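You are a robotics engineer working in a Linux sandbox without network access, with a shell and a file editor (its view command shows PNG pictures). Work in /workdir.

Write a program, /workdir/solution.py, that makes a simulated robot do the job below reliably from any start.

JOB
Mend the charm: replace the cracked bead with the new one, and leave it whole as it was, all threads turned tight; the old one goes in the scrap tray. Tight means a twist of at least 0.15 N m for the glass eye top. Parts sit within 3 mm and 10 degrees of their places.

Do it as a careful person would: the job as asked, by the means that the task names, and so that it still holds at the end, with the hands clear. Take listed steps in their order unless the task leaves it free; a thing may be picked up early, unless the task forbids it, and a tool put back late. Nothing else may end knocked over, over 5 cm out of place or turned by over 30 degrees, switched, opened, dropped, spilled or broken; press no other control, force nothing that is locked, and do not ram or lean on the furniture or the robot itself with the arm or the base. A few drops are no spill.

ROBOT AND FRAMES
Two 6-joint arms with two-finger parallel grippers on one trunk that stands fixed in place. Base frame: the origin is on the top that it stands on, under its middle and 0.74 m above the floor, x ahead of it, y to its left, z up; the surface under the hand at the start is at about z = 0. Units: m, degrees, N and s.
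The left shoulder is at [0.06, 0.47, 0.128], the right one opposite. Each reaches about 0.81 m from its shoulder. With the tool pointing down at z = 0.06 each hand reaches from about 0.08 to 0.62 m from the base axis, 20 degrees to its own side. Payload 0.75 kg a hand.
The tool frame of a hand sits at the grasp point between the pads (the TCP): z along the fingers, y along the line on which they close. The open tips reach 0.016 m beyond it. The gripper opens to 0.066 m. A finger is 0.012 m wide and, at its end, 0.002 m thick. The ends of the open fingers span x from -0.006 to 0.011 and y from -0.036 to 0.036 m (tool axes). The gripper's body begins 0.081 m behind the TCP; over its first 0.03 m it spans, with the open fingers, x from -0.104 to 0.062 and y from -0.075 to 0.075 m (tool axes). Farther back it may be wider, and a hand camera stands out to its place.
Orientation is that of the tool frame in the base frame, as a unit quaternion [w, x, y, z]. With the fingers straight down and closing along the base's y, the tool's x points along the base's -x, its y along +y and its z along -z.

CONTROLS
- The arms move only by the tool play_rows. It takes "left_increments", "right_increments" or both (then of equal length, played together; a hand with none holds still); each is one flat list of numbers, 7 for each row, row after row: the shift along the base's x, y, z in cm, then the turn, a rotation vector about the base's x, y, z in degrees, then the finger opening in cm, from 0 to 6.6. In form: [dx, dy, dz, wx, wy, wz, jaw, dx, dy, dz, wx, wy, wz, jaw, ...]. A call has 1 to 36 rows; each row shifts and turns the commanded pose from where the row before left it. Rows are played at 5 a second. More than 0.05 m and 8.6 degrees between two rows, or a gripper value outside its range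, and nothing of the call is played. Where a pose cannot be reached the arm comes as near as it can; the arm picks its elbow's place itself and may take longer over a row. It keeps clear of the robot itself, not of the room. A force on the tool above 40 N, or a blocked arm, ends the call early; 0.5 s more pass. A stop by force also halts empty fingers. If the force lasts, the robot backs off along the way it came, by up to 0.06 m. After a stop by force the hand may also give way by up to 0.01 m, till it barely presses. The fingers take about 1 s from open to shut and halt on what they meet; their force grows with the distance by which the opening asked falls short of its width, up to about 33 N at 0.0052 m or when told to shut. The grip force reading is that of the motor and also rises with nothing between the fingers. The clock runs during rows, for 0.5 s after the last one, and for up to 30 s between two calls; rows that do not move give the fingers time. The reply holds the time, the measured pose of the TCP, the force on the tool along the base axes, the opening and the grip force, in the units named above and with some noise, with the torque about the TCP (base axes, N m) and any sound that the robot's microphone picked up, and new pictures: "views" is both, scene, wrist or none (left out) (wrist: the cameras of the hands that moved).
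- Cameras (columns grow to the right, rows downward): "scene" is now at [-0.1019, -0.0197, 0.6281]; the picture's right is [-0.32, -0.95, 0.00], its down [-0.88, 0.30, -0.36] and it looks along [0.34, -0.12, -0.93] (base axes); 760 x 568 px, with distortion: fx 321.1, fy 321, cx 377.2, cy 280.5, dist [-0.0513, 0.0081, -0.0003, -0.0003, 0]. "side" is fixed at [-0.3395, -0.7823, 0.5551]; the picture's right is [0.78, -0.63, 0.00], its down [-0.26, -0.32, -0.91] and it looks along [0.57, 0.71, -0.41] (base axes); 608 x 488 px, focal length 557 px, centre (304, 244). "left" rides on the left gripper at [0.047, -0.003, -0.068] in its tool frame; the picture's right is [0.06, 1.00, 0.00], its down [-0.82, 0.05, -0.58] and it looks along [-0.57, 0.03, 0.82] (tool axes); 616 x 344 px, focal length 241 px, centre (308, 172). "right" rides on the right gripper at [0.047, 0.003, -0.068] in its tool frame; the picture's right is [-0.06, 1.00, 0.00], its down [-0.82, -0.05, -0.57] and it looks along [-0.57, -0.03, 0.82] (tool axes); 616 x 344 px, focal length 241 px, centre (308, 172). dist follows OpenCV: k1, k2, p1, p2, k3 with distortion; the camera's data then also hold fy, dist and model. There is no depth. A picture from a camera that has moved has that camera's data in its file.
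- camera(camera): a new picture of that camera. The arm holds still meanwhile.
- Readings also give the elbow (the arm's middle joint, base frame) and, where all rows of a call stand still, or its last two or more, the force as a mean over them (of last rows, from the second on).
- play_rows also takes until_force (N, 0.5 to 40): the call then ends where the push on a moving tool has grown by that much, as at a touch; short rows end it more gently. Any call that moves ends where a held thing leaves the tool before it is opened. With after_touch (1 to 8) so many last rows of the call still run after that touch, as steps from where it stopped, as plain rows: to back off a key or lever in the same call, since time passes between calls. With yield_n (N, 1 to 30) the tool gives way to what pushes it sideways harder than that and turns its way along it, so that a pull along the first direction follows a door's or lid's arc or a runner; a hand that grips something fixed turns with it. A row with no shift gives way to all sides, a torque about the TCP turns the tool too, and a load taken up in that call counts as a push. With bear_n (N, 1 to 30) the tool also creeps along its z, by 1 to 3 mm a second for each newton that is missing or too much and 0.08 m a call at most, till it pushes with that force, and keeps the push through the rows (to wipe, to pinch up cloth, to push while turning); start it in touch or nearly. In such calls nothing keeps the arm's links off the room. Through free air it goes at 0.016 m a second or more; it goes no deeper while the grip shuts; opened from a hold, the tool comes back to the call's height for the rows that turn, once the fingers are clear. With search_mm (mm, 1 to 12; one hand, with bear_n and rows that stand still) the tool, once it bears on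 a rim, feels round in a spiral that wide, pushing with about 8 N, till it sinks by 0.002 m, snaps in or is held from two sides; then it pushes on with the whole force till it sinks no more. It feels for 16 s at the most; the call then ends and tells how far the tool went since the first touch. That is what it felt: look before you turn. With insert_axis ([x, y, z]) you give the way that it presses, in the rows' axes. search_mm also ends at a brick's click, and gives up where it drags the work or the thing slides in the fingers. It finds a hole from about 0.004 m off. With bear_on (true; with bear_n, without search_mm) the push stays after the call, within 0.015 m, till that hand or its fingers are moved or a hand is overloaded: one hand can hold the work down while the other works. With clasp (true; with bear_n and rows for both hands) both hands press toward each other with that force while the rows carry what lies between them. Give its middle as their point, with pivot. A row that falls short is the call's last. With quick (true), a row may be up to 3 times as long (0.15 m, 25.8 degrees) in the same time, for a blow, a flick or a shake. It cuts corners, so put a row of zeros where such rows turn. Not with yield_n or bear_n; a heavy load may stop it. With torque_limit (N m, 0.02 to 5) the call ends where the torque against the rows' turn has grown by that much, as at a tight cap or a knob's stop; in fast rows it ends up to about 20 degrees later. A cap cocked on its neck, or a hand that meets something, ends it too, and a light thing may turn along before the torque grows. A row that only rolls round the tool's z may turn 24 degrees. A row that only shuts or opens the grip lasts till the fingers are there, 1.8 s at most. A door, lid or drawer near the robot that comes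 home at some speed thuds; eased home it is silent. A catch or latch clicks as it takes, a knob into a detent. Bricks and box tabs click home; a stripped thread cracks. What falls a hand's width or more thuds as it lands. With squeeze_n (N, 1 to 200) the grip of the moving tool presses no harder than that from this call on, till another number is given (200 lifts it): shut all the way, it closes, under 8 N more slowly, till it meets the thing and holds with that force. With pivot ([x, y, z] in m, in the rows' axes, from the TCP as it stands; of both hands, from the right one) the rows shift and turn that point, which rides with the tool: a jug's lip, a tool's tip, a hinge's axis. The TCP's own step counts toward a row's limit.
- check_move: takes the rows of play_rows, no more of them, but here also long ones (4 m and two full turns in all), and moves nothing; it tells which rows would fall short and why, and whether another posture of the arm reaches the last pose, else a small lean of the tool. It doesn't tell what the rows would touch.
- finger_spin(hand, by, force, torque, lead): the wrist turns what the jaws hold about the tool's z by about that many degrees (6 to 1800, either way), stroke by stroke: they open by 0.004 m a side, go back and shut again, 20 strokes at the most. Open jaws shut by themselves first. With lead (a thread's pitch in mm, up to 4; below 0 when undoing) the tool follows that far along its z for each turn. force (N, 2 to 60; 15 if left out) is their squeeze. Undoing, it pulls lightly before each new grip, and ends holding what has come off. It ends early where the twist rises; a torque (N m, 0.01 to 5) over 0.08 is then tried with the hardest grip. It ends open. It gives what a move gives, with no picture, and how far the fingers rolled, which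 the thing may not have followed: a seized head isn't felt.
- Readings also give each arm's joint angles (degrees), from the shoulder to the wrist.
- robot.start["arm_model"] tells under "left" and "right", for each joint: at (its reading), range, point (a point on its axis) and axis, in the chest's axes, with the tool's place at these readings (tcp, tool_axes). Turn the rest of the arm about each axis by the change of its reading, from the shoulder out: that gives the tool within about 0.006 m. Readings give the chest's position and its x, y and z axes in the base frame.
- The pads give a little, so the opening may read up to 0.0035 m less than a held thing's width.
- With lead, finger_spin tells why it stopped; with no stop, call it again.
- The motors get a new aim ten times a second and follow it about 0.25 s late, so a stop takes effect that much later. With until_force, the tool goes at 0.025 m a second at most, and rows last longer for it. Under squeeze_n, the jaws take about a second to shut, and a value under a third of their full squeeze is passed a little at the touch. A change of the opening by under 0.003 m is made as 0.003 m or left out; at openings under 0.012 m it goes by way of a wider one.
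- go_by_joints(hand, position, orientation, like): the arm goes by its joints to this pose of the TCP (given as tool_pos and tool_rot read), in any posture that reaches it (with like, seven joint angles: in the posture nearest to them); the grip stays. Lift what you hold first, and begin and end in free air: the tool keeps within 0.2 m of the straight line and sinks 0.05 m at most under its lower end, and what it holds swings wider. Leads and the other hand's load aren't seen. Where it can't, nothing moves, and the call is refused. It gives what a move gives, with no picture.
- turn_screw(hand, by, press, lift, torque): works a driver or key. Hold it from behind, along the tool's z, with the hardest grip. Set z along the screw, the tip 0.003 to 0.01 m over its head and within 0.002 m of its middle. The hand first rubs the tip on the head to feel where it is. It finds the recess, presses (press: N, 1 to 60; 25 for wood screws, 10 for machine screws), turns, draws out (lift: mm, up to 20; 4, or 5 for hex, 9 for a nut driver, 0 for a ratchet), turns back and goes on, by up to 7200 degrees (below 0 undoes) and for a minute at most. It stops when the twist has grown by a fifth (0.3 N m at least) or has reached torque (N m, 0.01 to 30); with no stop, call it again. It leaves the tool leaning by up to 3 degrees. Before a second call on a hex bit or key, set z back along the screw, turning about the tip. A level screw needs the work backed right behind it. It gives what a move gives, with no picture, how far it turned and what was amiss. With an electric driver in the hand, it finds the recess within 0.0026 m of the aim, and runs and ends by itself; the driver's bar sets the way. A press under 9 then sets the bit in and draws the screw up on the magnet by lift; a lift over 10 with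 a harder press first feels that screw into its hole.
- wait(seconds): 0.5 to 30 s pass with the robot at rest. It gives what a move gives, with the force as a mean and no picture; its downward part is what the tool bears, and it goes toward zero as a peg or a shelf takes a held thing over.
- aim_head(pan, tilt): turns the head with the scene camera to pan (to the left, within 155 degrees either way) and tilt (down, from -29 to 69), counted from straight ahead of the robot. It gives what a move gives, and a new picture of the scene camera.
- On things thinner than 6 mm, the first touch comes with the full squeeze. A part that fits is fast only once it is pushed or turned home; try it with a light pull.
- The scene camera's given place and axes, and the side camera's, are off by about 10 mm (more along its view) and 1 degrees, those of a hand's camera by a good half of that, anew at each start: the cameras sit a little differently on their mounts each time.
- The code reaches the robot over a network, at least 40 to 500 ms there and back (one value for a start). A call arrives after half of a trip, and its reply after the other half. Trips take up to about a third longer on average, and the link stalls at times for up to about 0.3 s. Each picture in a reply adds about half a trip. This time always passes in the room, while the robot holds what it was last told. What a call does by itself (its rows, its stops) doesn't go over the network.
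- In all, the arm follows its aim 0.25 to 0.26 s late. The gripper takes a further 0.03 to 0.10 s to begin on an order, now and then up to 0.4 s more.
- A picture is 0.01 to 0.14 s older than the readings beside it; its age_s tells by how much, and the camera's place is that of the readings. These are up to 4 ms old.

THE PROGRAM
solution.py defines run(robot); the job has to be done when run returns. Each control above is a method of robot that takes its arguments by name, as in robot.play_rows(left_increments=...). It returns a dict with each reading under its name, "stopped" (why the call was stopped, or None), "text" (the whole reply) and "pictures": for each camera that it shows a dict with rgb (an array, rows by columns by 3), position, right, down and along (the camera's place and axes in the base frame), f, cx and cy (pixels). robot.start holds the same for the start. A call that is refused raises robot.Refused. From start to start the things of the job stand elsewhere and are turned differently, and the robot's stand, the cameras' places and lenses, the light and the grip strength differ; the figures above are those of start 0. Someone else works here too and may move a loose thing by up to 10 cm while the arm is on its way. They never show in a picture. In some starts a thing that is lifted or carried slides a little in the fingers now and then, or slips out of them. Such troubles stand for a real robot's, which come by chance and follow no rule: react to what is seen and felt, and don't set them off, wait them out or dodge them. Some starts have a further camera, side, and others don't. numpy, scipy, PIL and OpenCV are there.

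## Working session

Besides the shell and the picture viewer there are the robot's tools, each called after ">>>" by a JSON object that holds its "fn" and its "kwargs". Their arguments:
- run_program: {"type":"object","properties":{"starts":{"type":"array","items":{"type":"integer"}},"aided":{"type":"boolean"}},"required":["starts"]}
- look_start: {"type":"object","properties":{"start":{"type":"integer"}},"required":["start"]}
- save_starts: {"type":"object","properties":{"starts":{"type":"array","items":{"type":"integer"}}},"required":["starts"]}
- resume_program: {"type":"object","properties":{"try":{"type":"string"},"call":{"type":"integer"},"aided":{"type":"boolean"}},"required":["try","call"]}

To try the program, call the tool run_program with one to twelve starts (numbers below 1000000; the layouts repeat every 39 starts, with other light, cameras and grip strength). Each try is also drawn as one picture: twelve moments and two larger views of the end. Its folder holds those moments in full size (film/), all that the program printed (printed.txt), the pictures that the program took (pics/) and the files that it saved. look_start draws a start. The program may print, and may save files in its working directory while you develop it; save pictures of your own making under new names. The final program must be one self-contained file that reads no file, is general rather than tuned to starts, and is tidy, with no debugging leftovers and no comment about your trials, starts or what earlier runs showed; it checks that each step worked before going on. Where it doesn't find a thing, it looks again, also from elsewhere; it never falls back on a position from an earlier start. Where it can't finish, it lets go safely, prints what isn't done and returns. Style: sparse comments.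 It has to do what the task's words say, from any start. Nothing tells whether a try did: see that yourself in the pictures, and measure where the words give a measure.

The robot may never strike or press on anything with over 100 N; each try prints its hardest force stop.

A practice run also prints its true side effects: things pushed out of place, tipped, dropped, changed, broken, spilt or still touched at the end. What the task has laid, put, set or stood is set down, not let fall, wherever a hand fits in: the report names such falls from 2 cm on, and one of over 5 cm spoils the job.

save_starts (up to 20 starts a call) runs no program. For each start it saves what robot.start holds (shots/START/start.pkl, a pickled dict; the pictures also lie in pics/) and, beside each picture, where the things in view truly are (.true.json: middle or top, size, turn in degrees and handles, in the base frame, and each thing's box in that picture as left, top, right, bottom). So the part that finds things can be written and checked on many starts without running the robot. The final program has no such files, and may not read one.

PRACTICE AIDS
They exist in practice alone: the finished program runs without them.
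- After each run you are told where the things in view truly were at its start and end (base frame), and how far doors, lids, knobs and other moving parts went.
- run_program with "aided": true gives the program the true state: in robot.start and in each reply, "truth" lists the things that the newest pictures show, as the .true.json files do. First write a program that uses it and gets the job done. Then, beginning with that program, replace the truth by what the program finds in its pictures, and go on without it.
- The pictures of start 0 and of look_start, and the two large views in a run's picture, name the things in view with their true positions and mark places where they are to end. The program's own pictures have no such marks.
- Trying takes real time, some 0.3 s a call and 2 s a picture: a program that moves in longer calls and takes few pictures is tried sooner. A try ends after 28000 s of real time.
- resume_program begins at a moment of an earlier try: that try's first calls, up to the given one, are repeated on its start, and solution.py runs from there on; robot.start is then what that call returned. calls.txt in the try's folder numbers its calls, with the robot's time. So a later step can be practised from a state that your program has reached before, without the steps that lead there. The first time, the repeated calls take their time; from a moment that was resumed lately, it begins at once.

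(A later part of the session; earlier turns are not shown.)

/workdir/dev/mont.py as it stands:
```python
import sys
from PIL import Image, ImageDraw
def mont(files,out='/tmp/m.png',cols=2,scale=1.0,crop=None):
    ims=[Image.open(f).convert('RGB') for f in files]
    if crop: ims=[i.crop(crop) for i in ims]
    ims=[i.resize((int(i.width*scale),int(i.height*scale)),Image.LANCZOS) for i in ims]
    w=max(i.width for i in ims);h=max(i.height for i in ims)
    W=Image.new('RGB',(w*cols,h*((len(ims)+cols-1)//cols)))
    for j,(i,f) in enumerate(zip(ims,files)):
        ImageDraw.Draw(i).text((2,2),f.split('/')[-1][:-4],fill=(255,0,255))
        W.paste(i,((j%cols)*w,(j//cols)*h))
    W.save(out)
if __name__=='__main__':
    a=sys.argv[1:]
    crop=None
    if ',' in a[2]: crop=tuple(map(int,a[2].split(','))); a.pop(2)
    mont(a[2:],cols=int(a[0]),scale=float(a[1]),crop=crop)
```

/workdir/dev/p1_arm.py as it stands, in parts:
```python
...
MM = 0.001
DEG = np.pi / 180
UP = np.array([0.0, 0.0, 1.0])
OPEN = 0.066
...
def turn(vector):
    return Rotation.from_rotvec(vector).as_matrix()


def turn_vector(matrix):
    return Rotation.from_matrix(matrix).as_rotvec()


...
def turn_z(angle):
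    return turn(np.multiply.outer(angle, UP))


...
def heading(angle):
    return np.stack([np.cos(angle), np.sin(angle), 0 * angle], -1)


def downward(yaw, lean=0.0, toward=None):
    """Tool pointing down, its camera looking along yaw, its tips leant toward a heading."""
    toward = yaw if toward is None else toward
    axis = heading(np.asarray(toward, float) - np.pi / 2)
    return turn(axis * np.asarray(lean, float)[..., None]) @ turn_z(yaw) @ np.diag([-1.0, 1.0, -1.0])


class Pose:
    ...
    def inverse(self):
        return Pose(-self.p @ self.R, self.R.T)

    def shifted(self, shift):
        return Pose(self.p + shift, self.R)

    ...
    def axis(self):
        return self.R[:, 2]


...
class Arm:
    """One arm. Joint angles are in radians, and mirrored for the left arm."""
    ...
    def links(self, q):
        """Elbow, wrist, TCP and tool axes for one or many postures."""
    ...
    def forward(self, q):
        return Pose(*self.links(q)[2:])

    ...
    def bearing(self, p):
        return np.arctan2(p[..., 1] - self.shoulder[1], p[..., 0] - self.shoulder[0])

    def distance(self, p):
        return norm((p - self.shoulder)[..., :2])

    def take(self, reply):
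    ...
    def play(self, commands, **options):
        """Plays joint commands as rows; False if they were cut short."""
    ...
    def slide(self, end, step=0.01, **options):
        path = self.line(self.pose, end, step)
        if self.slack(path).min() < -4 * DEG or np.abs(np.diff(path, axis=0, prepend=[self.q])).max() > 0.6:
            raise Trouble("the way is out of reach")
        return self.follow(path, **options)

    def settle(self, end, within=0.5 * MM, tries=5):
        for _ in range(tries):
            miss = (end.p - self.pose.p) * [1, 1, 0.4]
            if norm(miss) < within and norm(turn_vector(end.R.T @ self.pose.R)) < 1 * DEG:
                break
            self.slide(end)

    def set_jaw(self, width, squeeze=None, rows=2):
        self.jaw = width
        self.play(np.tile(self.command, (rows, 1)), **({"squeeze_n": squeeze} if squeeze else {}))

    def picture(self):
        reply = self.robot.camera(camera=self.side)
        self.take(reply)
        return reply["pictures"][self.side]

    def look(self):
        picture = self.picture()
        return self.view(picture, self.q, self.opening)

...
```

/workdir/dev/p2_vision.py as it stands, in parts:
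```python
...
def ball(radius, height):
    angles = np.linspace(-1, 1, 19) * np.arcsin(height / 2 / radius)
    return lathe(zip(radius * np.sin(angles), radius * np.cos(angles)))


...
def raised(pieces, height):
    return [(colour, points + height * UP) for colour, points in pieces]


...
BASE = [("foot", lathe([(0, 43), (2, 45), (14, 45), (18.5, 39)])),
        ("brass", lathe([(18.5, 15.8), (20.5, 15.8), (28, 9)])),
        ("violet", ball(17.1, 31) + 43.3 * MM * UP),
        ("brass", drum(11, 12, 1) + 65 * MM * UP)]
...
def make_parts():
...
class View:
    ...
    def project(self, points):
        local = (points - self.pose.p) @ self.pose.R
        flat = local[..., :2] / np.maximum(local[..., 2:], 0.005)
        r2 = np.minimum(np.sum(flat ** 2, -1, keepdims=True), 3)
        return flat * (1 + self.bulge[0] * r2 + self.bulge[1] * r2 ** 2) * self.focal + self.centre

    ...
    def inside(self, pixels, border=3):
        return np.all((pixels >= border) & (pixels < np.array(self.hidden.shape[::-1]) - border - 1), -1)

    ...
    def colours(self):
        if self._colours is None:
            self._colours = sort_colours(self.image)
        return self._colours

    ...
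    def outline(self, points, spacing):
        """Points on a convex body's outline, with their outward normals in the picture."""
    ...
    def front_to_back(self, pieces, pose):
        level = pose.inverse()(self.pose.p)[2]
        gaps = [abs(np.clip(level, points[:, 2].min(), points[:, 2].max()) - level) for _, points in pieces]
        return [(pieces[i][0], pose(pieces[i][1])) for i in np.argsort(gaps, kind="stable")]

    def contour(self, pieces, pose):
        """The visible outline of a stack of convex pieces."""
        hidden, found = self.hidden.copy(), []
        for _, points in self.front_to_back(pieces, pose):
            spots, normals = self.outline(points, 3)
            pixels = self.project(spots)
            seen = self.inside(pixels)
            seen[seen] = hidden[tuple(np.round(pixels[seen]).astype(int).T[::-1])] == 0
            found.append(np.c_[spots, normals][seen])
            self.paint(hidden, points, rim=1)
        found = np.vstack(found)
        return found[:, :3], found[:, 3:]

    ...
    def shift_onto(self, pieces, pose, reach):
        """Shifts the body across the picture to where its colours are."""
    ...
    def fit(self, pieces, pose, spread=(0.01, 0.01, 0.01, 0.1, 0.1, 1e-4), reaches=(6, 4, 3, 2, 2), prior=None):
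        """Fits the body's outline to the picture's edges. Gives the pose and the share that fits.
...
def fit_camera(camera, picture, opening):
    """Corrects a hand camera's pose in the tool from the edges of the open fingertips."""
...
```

```bash
cd /workdir; python3 - <<'E'
import re
s=open('dev/p2_vision.py').read()
s=s.replace('''        for _, points in self.front_to_back(pieces, pose):
            spots, normals = self.outline(points, 3)
            pixels = self.project(spots)
            seen = self.inside(pixels)
''','''        for colour, points in self.front_to_back(pieces, pose):
            spots, normals = self.outline(points, 3)
            pixels = self.project(spots)
            seen = self.inside(pixels) & (colour != "unknown")
''')
open('dev/p2_vision.py','w').write(s)
E
cat > dev/build.sh <<'E'
#!/bin/bash
cd /workdir/dev; cat "$@" > ../solution.py; cd ..; python3 -c "import solution"
E
chmod +x dev/build.sh
cat > dev/e_common.py <<'E'


import pickle
np.set_printoptions(suppress=True, linewidth=200, precision=2)
LOG = []
def truth(r, n):
    t = r['truth']; t = t['things'] if isinstance(t, dict) else t
    f = [x for x in t if x['name'] == n and 'centre' in x]
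    return f[0] if f else None

def tr(r, n):
    t = truth(r, n)
    return (t['centre'], t['yaw'], t['tilt']) if t else None

def stack(parts, blur_top=False):
    pieces = list(BASE)
    for part in parts:
        pieces += raised(part.pieces, part.seat)
    if blur_top:
        pieces[-1] = ("unknown", ball(23, 45) + 0.175 * UP)
    return pieces

def adjust(arm, sights, place):
    """Fits joint offsets, the camera's mount and the charm's place to what the camera saw."""
    mount, tips, middle = arm.camera, np.array([0.004, 0, 0.01]), 0.09 * UP
    reads = np.array([read for read, _ in sights])
    points = np.array([seen(middle) for _, seen in sights])
    axes = np.array([seen.axis for _, seen in sights])

    def camera(x):
        return Pose(tips + x[9:12], turn(x[6:9])) @ Pose(-tips) @ mount

    def misfit(x):
        _, _, p, R = arm.links(reads + x[:6])
        found = p + np.einsum("kij,kj->ki", R, camera(x)(points)) - np.r_[x[12:], 0] - middle
        leans = R @ camera(x).R @ axes[..., None]
        return np.r_[(found / [0.7 * MM, 0.7 * MM, 1 * MM]).ravel(), leans[:, :2].ravel() / (0.4 * DEG),
                     x[:6] / (2 * DEG), x[6:9] / (0.6 * DEG), x[9:12] / (0.3 * MM), (x[12:] - place[:2]) / 0.02]

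    x = least_squares(misfit, np.r_[arm.offset, np.zeros(6), place[:2]], loss="soft_l1", x_scale=0.01).x
    print('adjust', x[:9] / DEG, x[9:] / MM, 'res', np.abs(misfit(x)[:5 * len(reads)]).max())
    return x[:6], camera(x), np.r_[x[12:], 0]

def calibrate(arm, place, pieces):
    yaw = arm.bearing(place); u = heading(yaw); v = heading(yaw + np.pi / 2)
    shots = []
    for back, side, z, lean, roll in [(0.12, 0, 0.25, 10, 0), (0.05, 0.04, 0.25, 0, -20), (0.02, 0, 0.245, 0, 60), (0.02, 0, 0.245, 0, -60), (0.05, 0, 0.24, 0, 0)]:
        arm.slide(Pose(place - back * u + side * v + z * UP, downward(yaw + roll * DEG, lean * DEG, yaw)), step=0.03)
        shots.append((arm.picture(), arm.read.copy(), arm.opening))
    bright = dict(shots[0][0], rgb=np.max([s[0]['rgb'] for s in shots], 0))
    arm.camera, share = fit_camera(arm.camera, bright, shots[0][2])
    print('cam', share)
    mount = arm.camera
    for reach in (40, 6):
        sights = []
        for pic, read, opening in shots:
            view = arm.view(pic, read + arm.offset, opening)
            pose = view.shift_onto(pieces, Pose(place), reach)
            pose, share = view.fit(pieces, pose, reaches=(8, 6, 4, 3, 2, 2))
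            print('  view', (pose.p - place) / MM, pose.axis[:2] / DEG, round(share, 2))
            sights.append((read, view.pose.inverse() @ pose))
        arm.camera = mount
        arm.offset, arm.camera, place = adjust(arm, sights, place)
    return place

def find_yaw(view, top, pose):
    def score(yaw):
        regions, _ = view.regions(top.pieces, pose @ Pose([0, 0, 0], turn_z(yaw)))
        return np.sum(view.colours['blue'][regions['blue']] - 0.4)
    yaw = max(np.arange(0, 180, 6) * DEG, key=score)
    return view.fit(top.pieces, pose @ Pose([0, 0, 0], turn_z(yaw)), spread=(0.003, 0.003, 0.002, 0.01, 0.01, 0.2), reaches=(5, 3, 2, 2))

def draw(view, items, name, k=2):
    im = cv2.resize(view.image.astype(np.uint8), None, fx=k, fy=k, interpolation=cv2.INTER_CUBIC)
    for pieces, pose in items:
        spots, _ = view.contour(pieces, pose)
        for a in view.project(spots):
            cv2.circle(im, tuple(np.round(((a + 0.5) * k - 0.5) * 8).astype(int)), 6, (0, 255, 0), -1, shift=3)
    cv2.imwrite(name, im[..., ::-1])

def status(arm, tag):
    r = arm.reply
    print(tag, 'p', arm.pose.p / MM, 'roll %.0f' % (arm.q[5] / DEG), 'F', arm.force, 'T', arm.torque, 'op %.1f' % (arm.opening / MM), r[arm.side + '_finger_force'], r['stopped'], r['clock'], [l for l in r['text'].split('\n') if 'sound' in l.lower() or 'hear' in l.lower()])

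def prepare(robot):
    arms = {s: Arm(robot, s) for s in ('left', 'right')}
    for a in arms.values():
        a.slide(Pose([0.28, a.shoulder[1], 0.32], downward(0.0)), step=0.03)
    place = np.array(truth(robot.start, 'charm foot')['centre']) * [1, 1, 0]
    arm = min(arms.values(), key=lambda a: a.distance(place))
    yaw = arm.bearing(place)
    arm.slide(Pose(place - 0.15 * heading(yaw) + 0.3 * UP, downward(yaw)), step=0.03)
    return arms, arm, place, yaw
E
cat > dev/e1.py <<'E'

def run(robot):
    arms, arm, place, yaw = prepare(robot)
    cracked, new, spacer, carn, top = make_parts()
    pieces = stack([cracked, spacer, carn, top], True)
    place = calibrate(arm, place, pieces)
    print(arm.reply['text'])
    view = arm.look()
    pose, share = view.fit(pieces, Pose(place), spread=(0.01, 0.01, 0.002, 0.01, 0.01, 1e-4))
    tp, share = find_yaw(view, top, pose @ Pose(top.seat * UP))
    dyaw = np.arctan2(tp.R[1, 0], tp.R[0, 0])
    print('charm', pose.p / MM, 'top', tp.p / MM, dyaw / DEG, share, tr(arm.reply, 'glass eye top'))
    draw(view, [(pieces, pose), (top.pieces, tp)], 'd0.png')
    # tool yaw: camera heading is across the disc
    cands = dyaw + np.pi / 2 + np.pi * np.arange(-3, 3)
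    g = cands[np.argmin(np.abs(cands - (yaw - np.pi / 2)))]
    R = downward(g)
    grip = np.array([0.003, 0, 0.008])
    goal = Pose(tp.p - R @ grip, R)
    arm.slide(goal.shifted(0.04 * UP)); arm.settle(goal.shifted(0.04 * UP))
    view = arm.look()
    pose, share = view.fit(pieces, pose, spread=(0.01, 0.01, 0.002, 0.01, 0.01, 1e-4))
    tp, share = find_yaw(view, top, pose @ Pose(top.seat * UP))
    print('charm', pose.p / MM, 'top', tp.p / MM, np.arctan2(tp.R[1, 0], tp.R[0, 0]) / DEG, share)
    draw(view, [(pieces, pose), (top.pieces, tp)], 'd1.png')
    goal = Pose(tp.p - R @ grip, R)
    arm.slide(goal); arm.settle(goal)
    status(arm, 'at'); print(goal.p / MM)
    view = arm.look()
    pose, share = view.fit(pieces, pose, spread=(0.01, 0.01, 0.002, 0.01, 0.01, 1e-4))
    tp, share = find_yaw(view, top, pose @ Pose(top.seat * UP))
    print('charm', pose.p / MM, 'top', tp.p / MM, np.arctan2(tp.R[1, 0], tp.R[0, 0]) / DEG, share)
    draw(view, [(pieces, pose), (top.pieces, tp)], 'd2.png')
    arm.set_jaw(0.0, 200)
    status(arm, 'shut')
    arm.picture(); print(tr(arm.reply, 'glass eye top'), tr(arm.reply, 'charm foot'))
    for k in range(6):
        q = arm.q.copy()
        arm.slide(Pose(goal.p, turn_z((k + 1) * 15 * DEG) @ R))
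        status(arm, 'turn')
        arm.picture(); print(tr(arm.reply, 'glass eye top'), tr(arm.reply, 'charm foot'))
    pickle.dump(dict(offset=arm.offset, camera=(arm.camera.p, arm.camera.R), place=place), open('cal.pkl', 'wb'))
E
dev/build.sh p1_arm.py p2_vision.py e_common.py e1.py
```

```text
(no output)
```

>>> {"fn": "run_program", "kwargs": {"starts": [13], "aided": true}}

```text
start 13: the program crashed; ended at 11 s after 5 calls; force stops 0; side effects: none; picture: runs/006_start13/film.png
truly, at the start (base frame, m): charm foot middle [0.147, -0.022, 0.074], turned -65.0 degrees; amethyst bead middle [0.147, -0.022, 0.044], turned -65.0 degrees; brass spacer middle [0.147, -0.022, 0.065], turned -65.0 degrees; new bead middle [0.145, -0.184, 0.027], turned -151.0 degrees; white spacer middle [0.147, -0.022, 0.106], turned -65.0 degrees; carnelian bead middle [0.147, -0.022, 0.125], turned -65.0 degrees; glass eye top middle [0.147, -0.022, 0.167], turned -65.0 degrees; cracked bead middle [0.147, -0.022, 0.085], turned -65.0 degrees; scrap tray top [0.155, 0.198, 0.004], turned -74.0 degrees; leaflet middle [0.384, 0.015, 0.133], turned -85.0 degrees; scrap tray middle [0.155, 0.198, 0.013], turned -74.0 degrees; bead peg board middle [0.145, -0.21, 0.011], turned -83.0 degrees
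truly, at the end (base frame, m): charm foot middle [0.147, -0.022, 0.074], turned -65.0 degrees; amethyst bead middle [0.147, -0.022, 0.044], turned -65.0 degrees; brass spacer middle [0.147, -0.022, 0.065], turned -65.0 degrees; new bead middle [0.145, -0.184, 0.027], turned -151.0 degrees; white spacer middle [0.147, -0.022, 0.106], turned -65.0 degrees; carnelian bead middle [0.147, -0.022, 0.125], turned -65.0 degrees; glass eye top middle [0.147, -0.022, 0.167], turned -65.0 degrees; cracked bead middle [0.147, -0.022, 0.085], turned -65.0 degrees; scrap tray top [0.155, 0.198, 0.004], turned -74.0 degrees; bead peg board middle [0.145, -0.21, 0.011], turned -83.0 degrees; leaflet middle [0.384, 0.015, 0.133], turned -85.0 degrees; sealed bead pot middle [0.51, 0.45, 0.039], turned -90.0 degrees; scrap tray middle [0.155, 0.198, 0.013], turned -74.0 degrees
Traceback (most recent call last):
  File "solution.py", line 620, in run
    place = calibrate(arm, place, pieces)
  File "solution.py", line 570, in calibrate
    shots.append((arm.picture(), arm.read.copy(), arm.opening))
                  ~~~~~~~~~~~^^
  File "solution.py", line 242, in picture
    self.take(reply)
    ~~~~~~~~~^^^^^^^
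  File "solution.py", line 166, in take
    w, x, y, z = reply[self.side + "_tool_rot"]
                 ~~~~~^^^^^^^^^^^^^^^^^^^^^^^^^
KeyError: 'right_tool_rot'
```

```bash
cd /workdir; python3 - <<'E'
s=open('dev/p1_arm.py').read()
s=s.replace('''        reply = self.robot.camera(camera=self.side)
        self.take(reply)
        return reply["pictures"][self.side]
''','''        self.play(self.command[None], views="wrist")
        return self.reply["pictures"][self.side]
''')
open('dev/p1_arm.py','w').write(s)
E
dev/build.sh p1_arm.py p2_vision.py e_common.py e1.py
```

```text
(no output)
```

>>> {"fn": "run_program", "kwargs": {"starts": [13], "aided": true}}

```text
start 13: the program ran to its end; ended at 55 s after 36 calls; force stops 0; side effects: wj charm eye is still touched; picture: runs/007_start13/film.png
truly, at the start (base frame, m): charm foot middle [0.147, -0.022, 0.074], turned -65.0 degrees; amethyst bead middle [0.147, -0.022, 0.044], turned -65.0 degrees; brass spacer middle [0.147, -0.022, 0.065], turned -65.0 degrees; new bead middle [0.145, -0.184, 0.027], turned -151.0 degrees; white spacer middle [0.147, -0.022, 0.106], turned -65.0 degrees; carnelian bead middle [0.147, -0.022, 0.125], turned -65.0 degrees; glass eye top middle [0.147, -0.022, 0.167], turned -65.0 degrees; cracked bead middle [0.147, -0.022, 0.085], turned -65.0 degrees; scrap tray top [0.155, 0.198, 0.004], turned -74.0 degrees; leaflet middle [0.384, 0.015, 0.133], turned -85.0 degrees; scrap tray middle [0.155, 0.198, 0.013], turned -74.0 degrees; bead peg board middle [0.145, -0.21, 0.011], turned -83.0 degrees
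truly, at the end (base frame, m): charm foot middle [0.15, -0.023, 0.074], turned -12.0 degrees; amethyst bead middle [0.15, -0.023, 0.044], turned -12.0 degrees; brass spacer middle [0.15, -0.023, 0.065], turned -12.0 degrees; new bead middle [0.145, -0.184, 0.027], turned -151.0 degrees; white spacer middle [0.15, -0.023, 0.106], turned -12.0 degrees; carnelian bead middle [0.15, -0.023, 0.125], turned -12.0 degrees; glass eye top middle [0.15, -0.023, 0.167], turned 25.0 degrees; cracked bead middle [0.15, -0.023, 0.085], turned -12.0 degrees; scrap tray top [0.155, 0.198, 0.004], turned -74.0 degrees; leaflet middle [0.384, 0.015, 0.133], turned -85.0 degrees; bead peg board middle [0.145, -0.21, 0.011], turned -83.0 degrees; scrap tray middle [0.155, 0.198, 0.013], turned -74.0 degrees; sealed bead pot middle [0.51, 0.45, 0.039], turned -90.0 degrees
.4711, 0.3253]
left_tool_rot: [-0.001, -0.002, 1.0, -0.007]
left_contact_force: [1.6, -0.5, 0.4]
left_mean force: [1.29, -0.14, -0.21]
left_ft_torque: [0.06, 0.02, 0.03]
left_opening: 0.066
left_finger_force: 0.0
left_joint angles: [-1.0, -23.4, 0.0, 94.3, 0.9, 109.3, -0.6]
left_elbow: [-0.005, 0.469, 0.4271]
right_tool_pos: [0.1374, -0.0708, 0.2411]
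right_tool_rot: [-0.005, -0.635, 0.773, 0.006]
right_contact_force: [1.5, 4.4, 2.5]
right_mean force: [0.83, 4.17, 1.58]
right_ft_torque: [0.0, -0.02, -0.02]
right_opening: 0.066
right_finger_force: 0.1
right_joint angles: [78.6, 9.5, 0.0, 75.4, 0.9, 95.2, -0.2]
right_elbow: [0.0809, -0.364, 0.414]
right joints allow a turn about the tool's z of: [170.0, -170.0]
chest position: [-0.0, -0.0, 0.1283]
chest axes: [[1.0, 0.0, 0.0], [0.0, 1.0, 0.0], [0.0, 0.0, 1.0]]
head pan, tilt: [-5.2, 61.4]
charm [154.75 -20.65  -0.12] top [154.2  -19.95 173.9 ] 113.26994629360216 0.8714285714285714 ([0.147, -0.022, 0.167], -65.0, 0)
charm [153.84 -21.71   0.98] top [154.4  -21.16 174.82] 115.41872548592946 0.7553191489361702
at p [156.91 -20.07 182.8 ] roll 55 F [ 0.7  0.8 -1.2] T [-0.1  -0.04  0.01] op 66.0 0.0 None 39.4 []
[157.16 -19.98 182.82]
charm [153.95 -21.11   1.41] top [154.92 -19.93 176.39] 19.54385311228403 0.1650485436893204
shut p [155.8  -19.57 182.78] roll 55 F [ 0.9 -0.5  0.4] T [-0.06 -0.06  0.03] op 42.7 30.2 None 42.2 []
([0.147, -0.022, 0.167], -65.0, 0) ([0.147, -0.022, 0.074], -65.0, 0)
turn p [158.66 -21.31 182.75] roll 39 F [-0.7 -2.6 -0.7] T [ 0.09 -0.14 -0.02] op 42.7 30.0 None 44.4 []
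([0.15, -0.024, 0.168], -50.0, 0) ([0.15, -0.024, 0.074], -50.0, 0)
turn p [156.72 -20.1  182.83] roll 25 F [-0.5 -5.   8.6] T [-0.42 -0.16 -0.07] op 42.7 30.5 None 46.4 []
([0.149, -0.022, 0.168], -36.0, 0) ([0.148, -0.023, 0.074], -36.0, 0)
turn p [156.9  -18.69 183.15] roll 9 F [ 1.   1.5 -0.7] T [-0.15  0.04  0.02] op 42.7 30.1 None 48.6 []
([0.149, -0.021, 0.168], -20.0, 0) ([0.149, -0.022, 0.074], -35.0, 0)
turn p [156.4  -18.4  183.14] roll -6 F [0.5 1.9 0.4] T [ 0.02 -0.03  0.03] op 42.7 30.0 None 50.6 []
([0.149, -0.021, 0.168], -5.0, 0) ([0.149, -0.022, 0.074], -20.0, 0)
turn p [156.93 -20.51 182.81] roll -21 F [ 0.1  0.6 -0.5] T [ 0.25 -0.18 -0.02] op 42.7 30.3 None 52.6 []
([0.15, -0.023, 0.168], 10.0, 0) ([0.15, -0.024, 0.074], -16.0, 0)
turn p [156.62 -20.   182.83] roll -35 F [0.8 5.  0.4] T [-0.22 -0.11 -0.03] op 42.7 30.3 None 54.6 []
([0.15, -0.023, 0.167], 25.0, 0) ([0.15, -0.023, 0.074], -12.0, 0)
```

```bash
cd /workdir; head -30 runs/007_start13/printed.txt; rm -f /tmp/m.png; python3 dev/mont.py 1 0.8 runs/007_start13/d{0,1,2}.png
```

```text
cam 1.0
  view [-2.54 -3.65 -3.67] [1.   0.13] 0.92
  view [-1.19 -6.15 -1.28] [1.01 0.37] 0.87
  view [-3.35 -5.26  1.9 ] [ 1.65 -0.05] 0.95
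  view [-2.29 -7.87  1.52] [1.14 0.69] 0.97
  view [-2.34 -5.47 -0.1 ] [1.17 0.11] 0.84
adjust [ 0.47  0.97 -1.22 -1.39 -0.43  0.66 -0.26  0.27  0.05] [ -0.02   0.01  -0.04 152.69 -20.11] res 3.1611899709608493
  view [ 0.39  2.33 -0.92] [-0.06 -0.1 ] 0.91
  view [ 0.09  0.51 -0.47] [-0.06 -0.1 ] 0.83
  view [-0.1  -0.54  0.79] [ 0.12 -0.11] 0.97
  view [-0.69 -0.72  0.96] [0.03 0.07] 0.97
  view [ 0.07  0.03 -0.2 ] [-0.01 -0.06] 0.83
adjust [ 0.22  0.98 -1.22 -1.39 -0.43  0.64 -0.27  0.26  0.05] [ -0.02   0.    -0.04 154.66 -20.51] res 3.122322224282971
clock: 29.5
left_tool_pos: [0.2783, 0.4711, 0.3253]
left_tool_rot: [-0.001, -0.002, 1.0, -0.007]
left_contact_force: [1.6, -0.5, 0.4]
left_mean force: [1.29, -0.14, -0.21]
left_ft_torque: [0.06, 0.02, 0.03]
left_opening: 0.066
left_finger_force: 0.0
left_joint angles: [-1.0, -23.4, 0.0, 94.3, 0.9, 109.3, -0.6]
left_elbow: [-0.005, 0.469, 0.4271]
right_tool_pos: [0.1374, -0.0708, 0.2411]
right_tool_rot: [-0.005, -0.635, 0.773, 0.006]
right_contact_force: [1.5, 4.4, 2.5]
right_mean force: [0.83, 4.17, 1.58]
right_ft_torque: [0.0, -0.02, -0.02]
right_opening: 0.066
right_finger_force: 0.1
```

View /tmp/m.png

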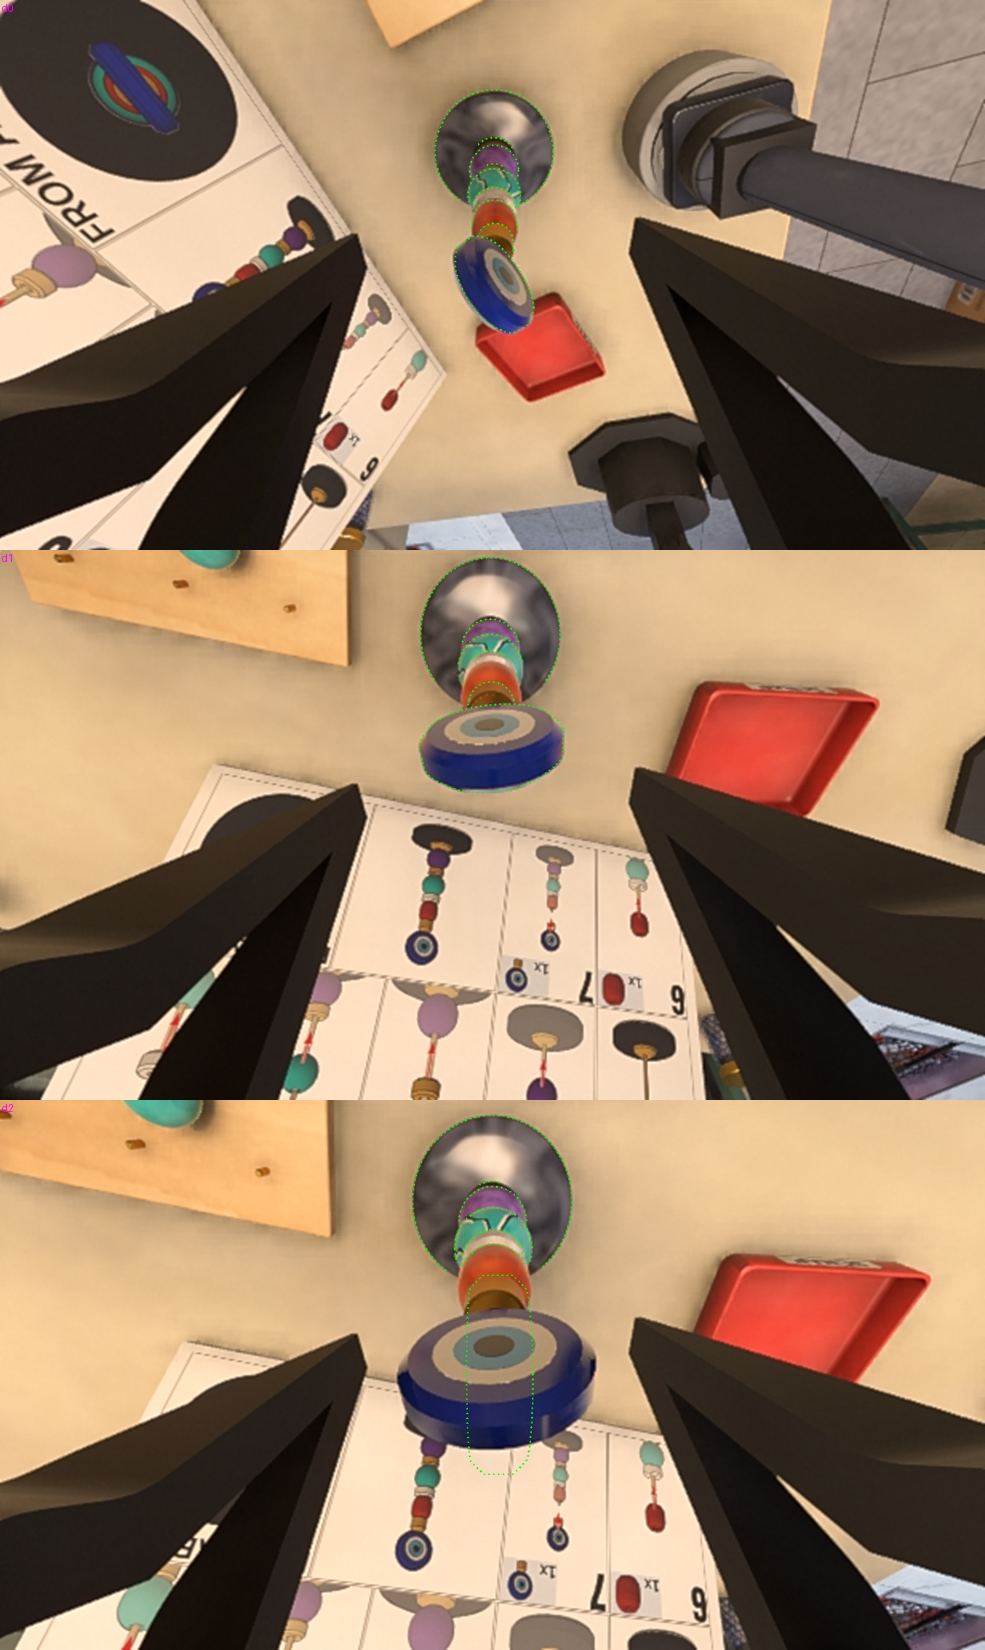

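```bash
cd /workdir; cat > /tmp/k.py <<'E'
import sys,pickle; sys.path.insert(0,'/workdir')
from solution import *
class R: pass
for st in (1,5):
    r=R(); r.start=pickle.load(open(f'shots/{st}/start.pkl','rb'))
    log=pickle.load(open(f'runs/005_start{st}/log.pkl','rb'))
    for h in ('right','left'):
        a=Arm(r,h); E=[];T=[]
        for tag,x in log:
            if x['hand']!=h: continue
            a.take(x); qc=x['qc'].copy(); 
            if h=='left': qc=qc*[-1,1,1,-1,1,-1]
            q=a.read; P=a.forward(q)
            J=np.zeros((6,6))
            for j in range(6):
                d=q.copy(); d[j]+=1e-5; Q=a.forward(d); J[:3,j]=(Q.p-P.p)/1e-5; J[3:,j]=turn_vector(Q.R@P.R.T)/1e-5
            F=np.r_[x.get(h+'_mean force',a.force),a.torque]
            E.append(q-qc); T.append(J.T@F)
        E=np.array(E);T=np.array(T)
        print(st,h,len(E))
        for j in range(6):
            k,c=np.polyfit(E[:,j],T[:,j],1); print('  j',j,'K %.1f c %.2f'%(k,c),'res %.3f'%np.std(T[:,j]-k*E[:,j]-c),'sdT %.3f'%T[:,j].std(),'E deg',np.percentile(E[:,j]/DEG,[5,95]))
E
python3 /tmp/k.py
```

```text
1 right 175
  j 0 K 1.2 c 0.02 res 0.199 sdT 0.199 E deg [-0.81 -0.05]
  j 1 K 10.3 c 0.16 res 0.262 sdT 0.271 E deg [-0.44  0.82]
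  j 2 K 69.8 c 0.26 res 0.475 sdT 0.629 E deg [-0.63  0.42]
  j 3 K 2.4 c -0.02 res 0.107 sdT 0.107 E deg [0.53 0.97]
  j 4 K -7.4 c 0.12 res 0.333 sdT 0.336 E deg [0.06 1.18]
  j 5 K -0.3 c -0.00 res 0.020 sdT 0.020 E deg [-1.27 -0.15]
1 left 36
  j 0 K 0.9 c -0.04 res 0.112 sdT 0.113 E deg [-0.01  2.5 ]
  j 1 K 3.2 c 0.11 res 0.262 sdT 0.302 E deg [-3.84  1.25]
  j 2 K -0.8 c -0.28 res 0.930 sdT 0.933 E deg [-1.84  8.38]
  j 3 K -3.1 c -0.05 res 0.050 sdT 0.055 E deg [-1.12  0.02]
  j 4 K 2.0 c -0.20 res 0.643 sdT 0.652 E deg [-3.47  1.88]
  j 5 K -0.1 c -0.00 res 0.024 sdT 0.024 E deg [-7.12  1.09]
5 right 175
  j 0 K 2.5 c -0.04 res 0.175 sdT 0.176 E deg [-0.17  0.16]
  j 1 K 3.3 c 0.17 res 0.292 sdT 0.292 E deg [-0.29  1.06]
  j 2 K 51.7 c -0.39 res 0.558 sdT 0.657 E deg [0.03 1.11]
  j 3 K 0.9 c -0.02 res 0.087 sdT 0.087 E deg [-0.12  0.42]
  j 4 K -1.5 c 0.06 res 0.411 sdT 0.412 E deg [-0.68  0.25]
  j 5 K 0.5 c 0.00 res 0.020 sdT 0.020 E deg [-0.54  0.15]
5 left 36
  j 0 K -0.6 c 0.03 res 0.071 sdT 0.071 E deg [-0.1  0.9]
  j 1 K -4.0 c 0.13 res 0.271 sdT 0.274 E deg [-0.54  1.31]
  j 2 K 25.3 c -0.12 res 0.830 sdT 0.887 E deg [-1.13  0.94]
  j 3 K 0.1 c 0.03 res 0.054 sdT 0.054 E deg [-0.91  0.13]
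  j 4 K 4.3 c -0.17 res 0.552 sdT 0.554 E deg [-0.36  1.51]
  j 5 K 0.5 c 0.00 res 0.019 sdT 0.019 E deg [-0.36  0.89]
```

```bash
cd /workdir; python3 - <<'E'
s=open('dev/e_common.py').read()
s=s.replace("[regions['blue']] - 0.4)","[regions['blue']] - 0.15)")
s+='''

def resync(arm):
    arm.command = arm.read - arm.bias
    arm.way[:] = 0

def measure_top(arm, pieces, top, pose, tp=None, name=None):
    view = arm.look()
    pose, share = view.fit(pieces, pose, spread=(0.01, 0.01, 0.002, 0.01, 0.01, 1e-4))
    if tp is None:
        tp, s2 = find_yaw(view, top, pose @ Pose(top.seat * UP))
    else:
        tp, s2 = view.fit(top.pieces, tp, spread=(0.003, 0.003, 0.002, 0.01, 0.01, 0.2), reaches=(6, 4, 3, 2, 2))
    print('charm', pose.p / MM, round(share, 2), 'top', tp.p / MM, '%.1f' % (np.arctan2(tp.R[1, 0], tp.R[0, 0]) / DEG), round(s2, 2))
    if name: draw(view, [(pieces, pose), (top.pieces, tp)], name)
    return pose, tp

def tt(arm):
    arm.picture(); print('    truth', tr(arm.reply, 'glass eye top'), tr(arm.reply, 'charm foot'))
'''
open('dev/e_common.py','w').write(s)
E
cat > dev/e2.py <<'E'

def run(robot):
    arms, arm, place, yaw = prepare(robot)
    cracked, new, spacer, carn, top = make_parts()
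    pieces = stack([cracked, spacer, carn, top], True)
    place = calibrate(arm, place, pieces)
    pose, tp = measure_top(arm, pieces, top, Pose(place))
    grip = np.array([0.003, 0, 0.008])
    for stroke in range(8):
        dyaw = np.arctan2(tp.R[1, 0], tp.R[0, 0])
        cands = dyaw + np.pi / 2 + np.pi * np.arange(-3, 3)
        g = cands[np.argmin(np.abs(cands - (yaw - np.pi / 2 + 20 * DEG)))]
        R = downward(g)
        goal = Pose(tp.p - R @ grip, R)
        if stroke == 0:
            arm.slide(goal.shifted(0.04 * UP))
        else:
            for k in (1, 2): arm.slide(Pose(arm.pose.p, turn_z(-np.pi / 2) @ arm.pose.R))
        arm.slide(goal)
        pose, tp = measure_top(arm, pieces, top, pose, tp, 'd%d.png' % stroke)
        goal = Pose(tp.p - R @ grip, R)
        arm.settle(goal)
        status(arm, 'at')
        arm.set_jaw(0.0, 200)
        status(arm, 'shut'); tt(arm)
        for k in range(3):
            rows = [0, 0, 0, 0, 0, 0, 0] * (4 if k == 0 else 1) + [0, 0, 0, 0, 0, 10, 0] * 6
            arm.take(robot.play_rows(**{arm.side + '_increments': rows}, bear_n=15, pivot=list(R @ grip * [1, 1, 0]) if 0 else None) if 0 else robot.play_rows(**{arm.side + '_increments': rows}, bear_n=15))
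            if stroke == 0 and k == 0: print(arm.reply['text'])
            resync(arm)
            status(arm, 'turn'); tt(arm)
        t = truth(arm.reply, 'glass eye top')
        if t['centre'][2] > 0.173: break
        arm.set_jaw(OPEN)
        status(arm, 'open')
        pose, tp = measure_top(arm, pieces, top, pose, Pose(tp.p, turn_z(np.pi) @ tp.R))
E
dev/build.sh p1_arm.py p2_vision.py e_common.py e2.py
```

```text
(no output)
```

>>> {"fn": "run_program", "kwargs": {"starts": [13], "aided": true}}

```text
start 13: the program ran to its end; ended at 256 s after 162 calls; force stops 0; side effects: none; picture: runs/008_start13/film.png
truly, at the start (base frame, m): charm foot middle [0.147, -0.022, 0.074], turned -65.0 degrees; amethyst bead middle [0.147, -0.022, 0.044], turned -65.0 degrees; brass spacer middle [0.147, -0.022, 0.065], turned -65.0 degrees; new bead middle [0.145, -0.184, 0.027], turned -151.0 degrees; white spacer middle [0.147, -0.022, 0.106], turned -65.0 degrees; carnelian bead middle [0.147, -0.022, 0.125], turned -65.0 degrees; glass eye top middle [0.147, -0.022, 0.167], turned -65.0 degrees; cracked bead middle [0.147, -0.022, 0.085], turned -65.0 degrees; scrap tray top [0.155, 0.198, 0.004], turned -74.0 degrees; leaflet middle [0.384, 0.015, 0.133], turned -85.0 degrees; scrap tray middle [0.155, 0.198, 0.013], turned -74.0 degrees; bead peg board middle [0.145, -0.21, 0.011], turned -83.0 degrees
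truly, at the end (base frame, m): charm foot middle [0.152, -0.022, 0.074], turned -51.0 degrees; amethyst bead middle [0.152, -0.022, 0.044], turned -51.0 degrees; brass spacer middle [0.152, -0.022, 0.065], turned -51.0 degrees; new bead middle [0.145, -0.184, 0.027], turned -151.0 degrees; white spacer middle [0.152, -0.022, 0.106], turned -51.0 degrees; carnelian bead middle [0.152, -0.022, 0.125], turned -51.0 degrees; glass eye top middle [0.152, -0.022, 0.171], turned -66.0 degrees; cracked bead middle [0.152, -0.022, 0.086], turned -51.0 degrees; scrap tray top [0.155, 0.198, 0.004], turned -74.0 degrees; bead peg board middle [0.145, -0.21, 0.011], turned -83.0 degrees; leaflet middle [0.384, 0.015, 0.133], turned -85.0 degrees; scrap tray middle [0.155, 0.198, 0.013], turned -74.0 degrees; sealed bead pot middle [0.51, 0.45, 0.039], turned -90.0 degrees
 T [ 0.26  0.15 -0.06] op 42.7 30.7 None 193.1 []
    truth ([0.155, -0.016, 0.171], -66.0, 1) ([0.155, -0.018, 0.074], -57.0, 1)
open p [160.45 -15.58 186.91] roll -125 F [-0.9 -3.9 -0.4] T [ 0.1  -0.07 -0.01] op 65.8 0.0 None 196.2 []
charm [163.17 -17.99   1.16] 0.94 top [162.84 -18.1  177.32] 114.2 0.88
charm [161.99 -18.56   1.5 ] 0.94 top [162.91 -17.79 177.81] 114.1 0.91
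at p [166.87 -19.15 184.6 ] roll 53 F [-0.9 -1.3  0.3] T [-0.09  0.01  0.07] op 65.8 0.0 None 211.8 []
shut p [165.96 -18.65 184.69] roll 53 F [-2.  -3.3 -0.3] T [-0.01 -0.09 -0.02] op 42.7 30.4 None 213.7 []
    truth ([0.155, -0.021, 0.17], -65.0, 1) ([0.155, -0.02, 0.074], -57.0, 1)
turn p [163.22 -15.   183.22] roll -7 F [-0.6 -1.6 16.3] T [ 0.08  0.09 -0.05] op 42.5 28.7 None 217.1 []
    truth ([0.155, -0.02, 0.17], -6.0, 0) ([0.155, -0.02, 0.074], -57.0, 0)
turn p [160.12 -16.02 182.88] roll -66 F [-3.5 -4.7 15.5] T [ 0.13  0.03 -0.06] op 42.2 28.3 None 219.9 []
    truth ([0.155, -0.02, 0.17], 54.0, 0) ([0.155, -0.02, 0.074], -57.0, 0)
turn p [161.67 -15.55 182.95] roll -125 F [-1.1 -2.  16.5] T [-0.06  0.   -0.07] op 42.0 28.5 None 222.7 []
    truth ([0.157, -0.016, 0.171], 114.0, 1) ([0.156, -0.018, 0.074], -57.0, 1)
open p [161.18 -16.64 183.05] roll -126 F [-0.5 -1.6 -1.2] T [ 0.03 -0.03 -0.05] op 66.0 0.0 None 225.8 []
charm [163.59 -17.89   1.32] 0.91 top [163.3  -18.12 178.13] -65.9 0.9
charm [162.78 -18.55   1.3 ] 0.92 top [163.38 -17.74 178.21] -66.3 0.91
at p [162.35 -31.74 179.37] roll 53 F [-0.3  3.  -0.3] T [-0.02 -0.06  0.04] op 66.0 0.1 None 242.6 []
shut p [162.45 -31.84 179.37] roll 53 F [-0.1  2.7  2.4] T [-0.1  -0.13 -0.03] op 40.1 29.8 None 244.5 []
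    truth ([0.161, -0.03, 0.173], 115.0, 4) ([0.158, -0.024, 0.076], -57.0, 4)
turn p [163.13 -29.41 177.34] roll -7 F [-0.2  2.1 14.8] T [ 0.14 -0.35 -0.04] op 39.6 28.7 None 247.8 []
    truth ([0.156, -0.025, 0.171], 174.0, 2) ([0.155, -0.022, 0.075], -55.0, 1)
turn p [165.72 -28.79 177.4 ] roll -66 F [ 0.2  4.5 17.2] T [ 0.33 -0.01 -0.08] op 39.6 29.1 None 250.6 []
    truth ([0.153, -0.026, 0.171], -127.0, 2) ([0.153, -0.023, 0.075], -52.0, 2)
turn p [164.42 -27.51 177.61] roll -125 F [ 0.9  7.2 17. ] T [ 0.1   0.12 -0.04] op 39.6 27.9 None 253.4 []
    truth ([0.151, -0.031, 0.173], -67.0, 3) ([0.151, -0.026, 0.076], -51.0, 3)
open p [163.04 -31.88 164.46] roll -126 F [ 0.6 -0.4  0. ] T [ 0.08  0.03 -0.07] op 66.0 0.0 None 255.7 []
charm [159.73 -19.23   1.4 ] 0.94 top [164.66 -17.38 178.57] 114.2 0.38
```

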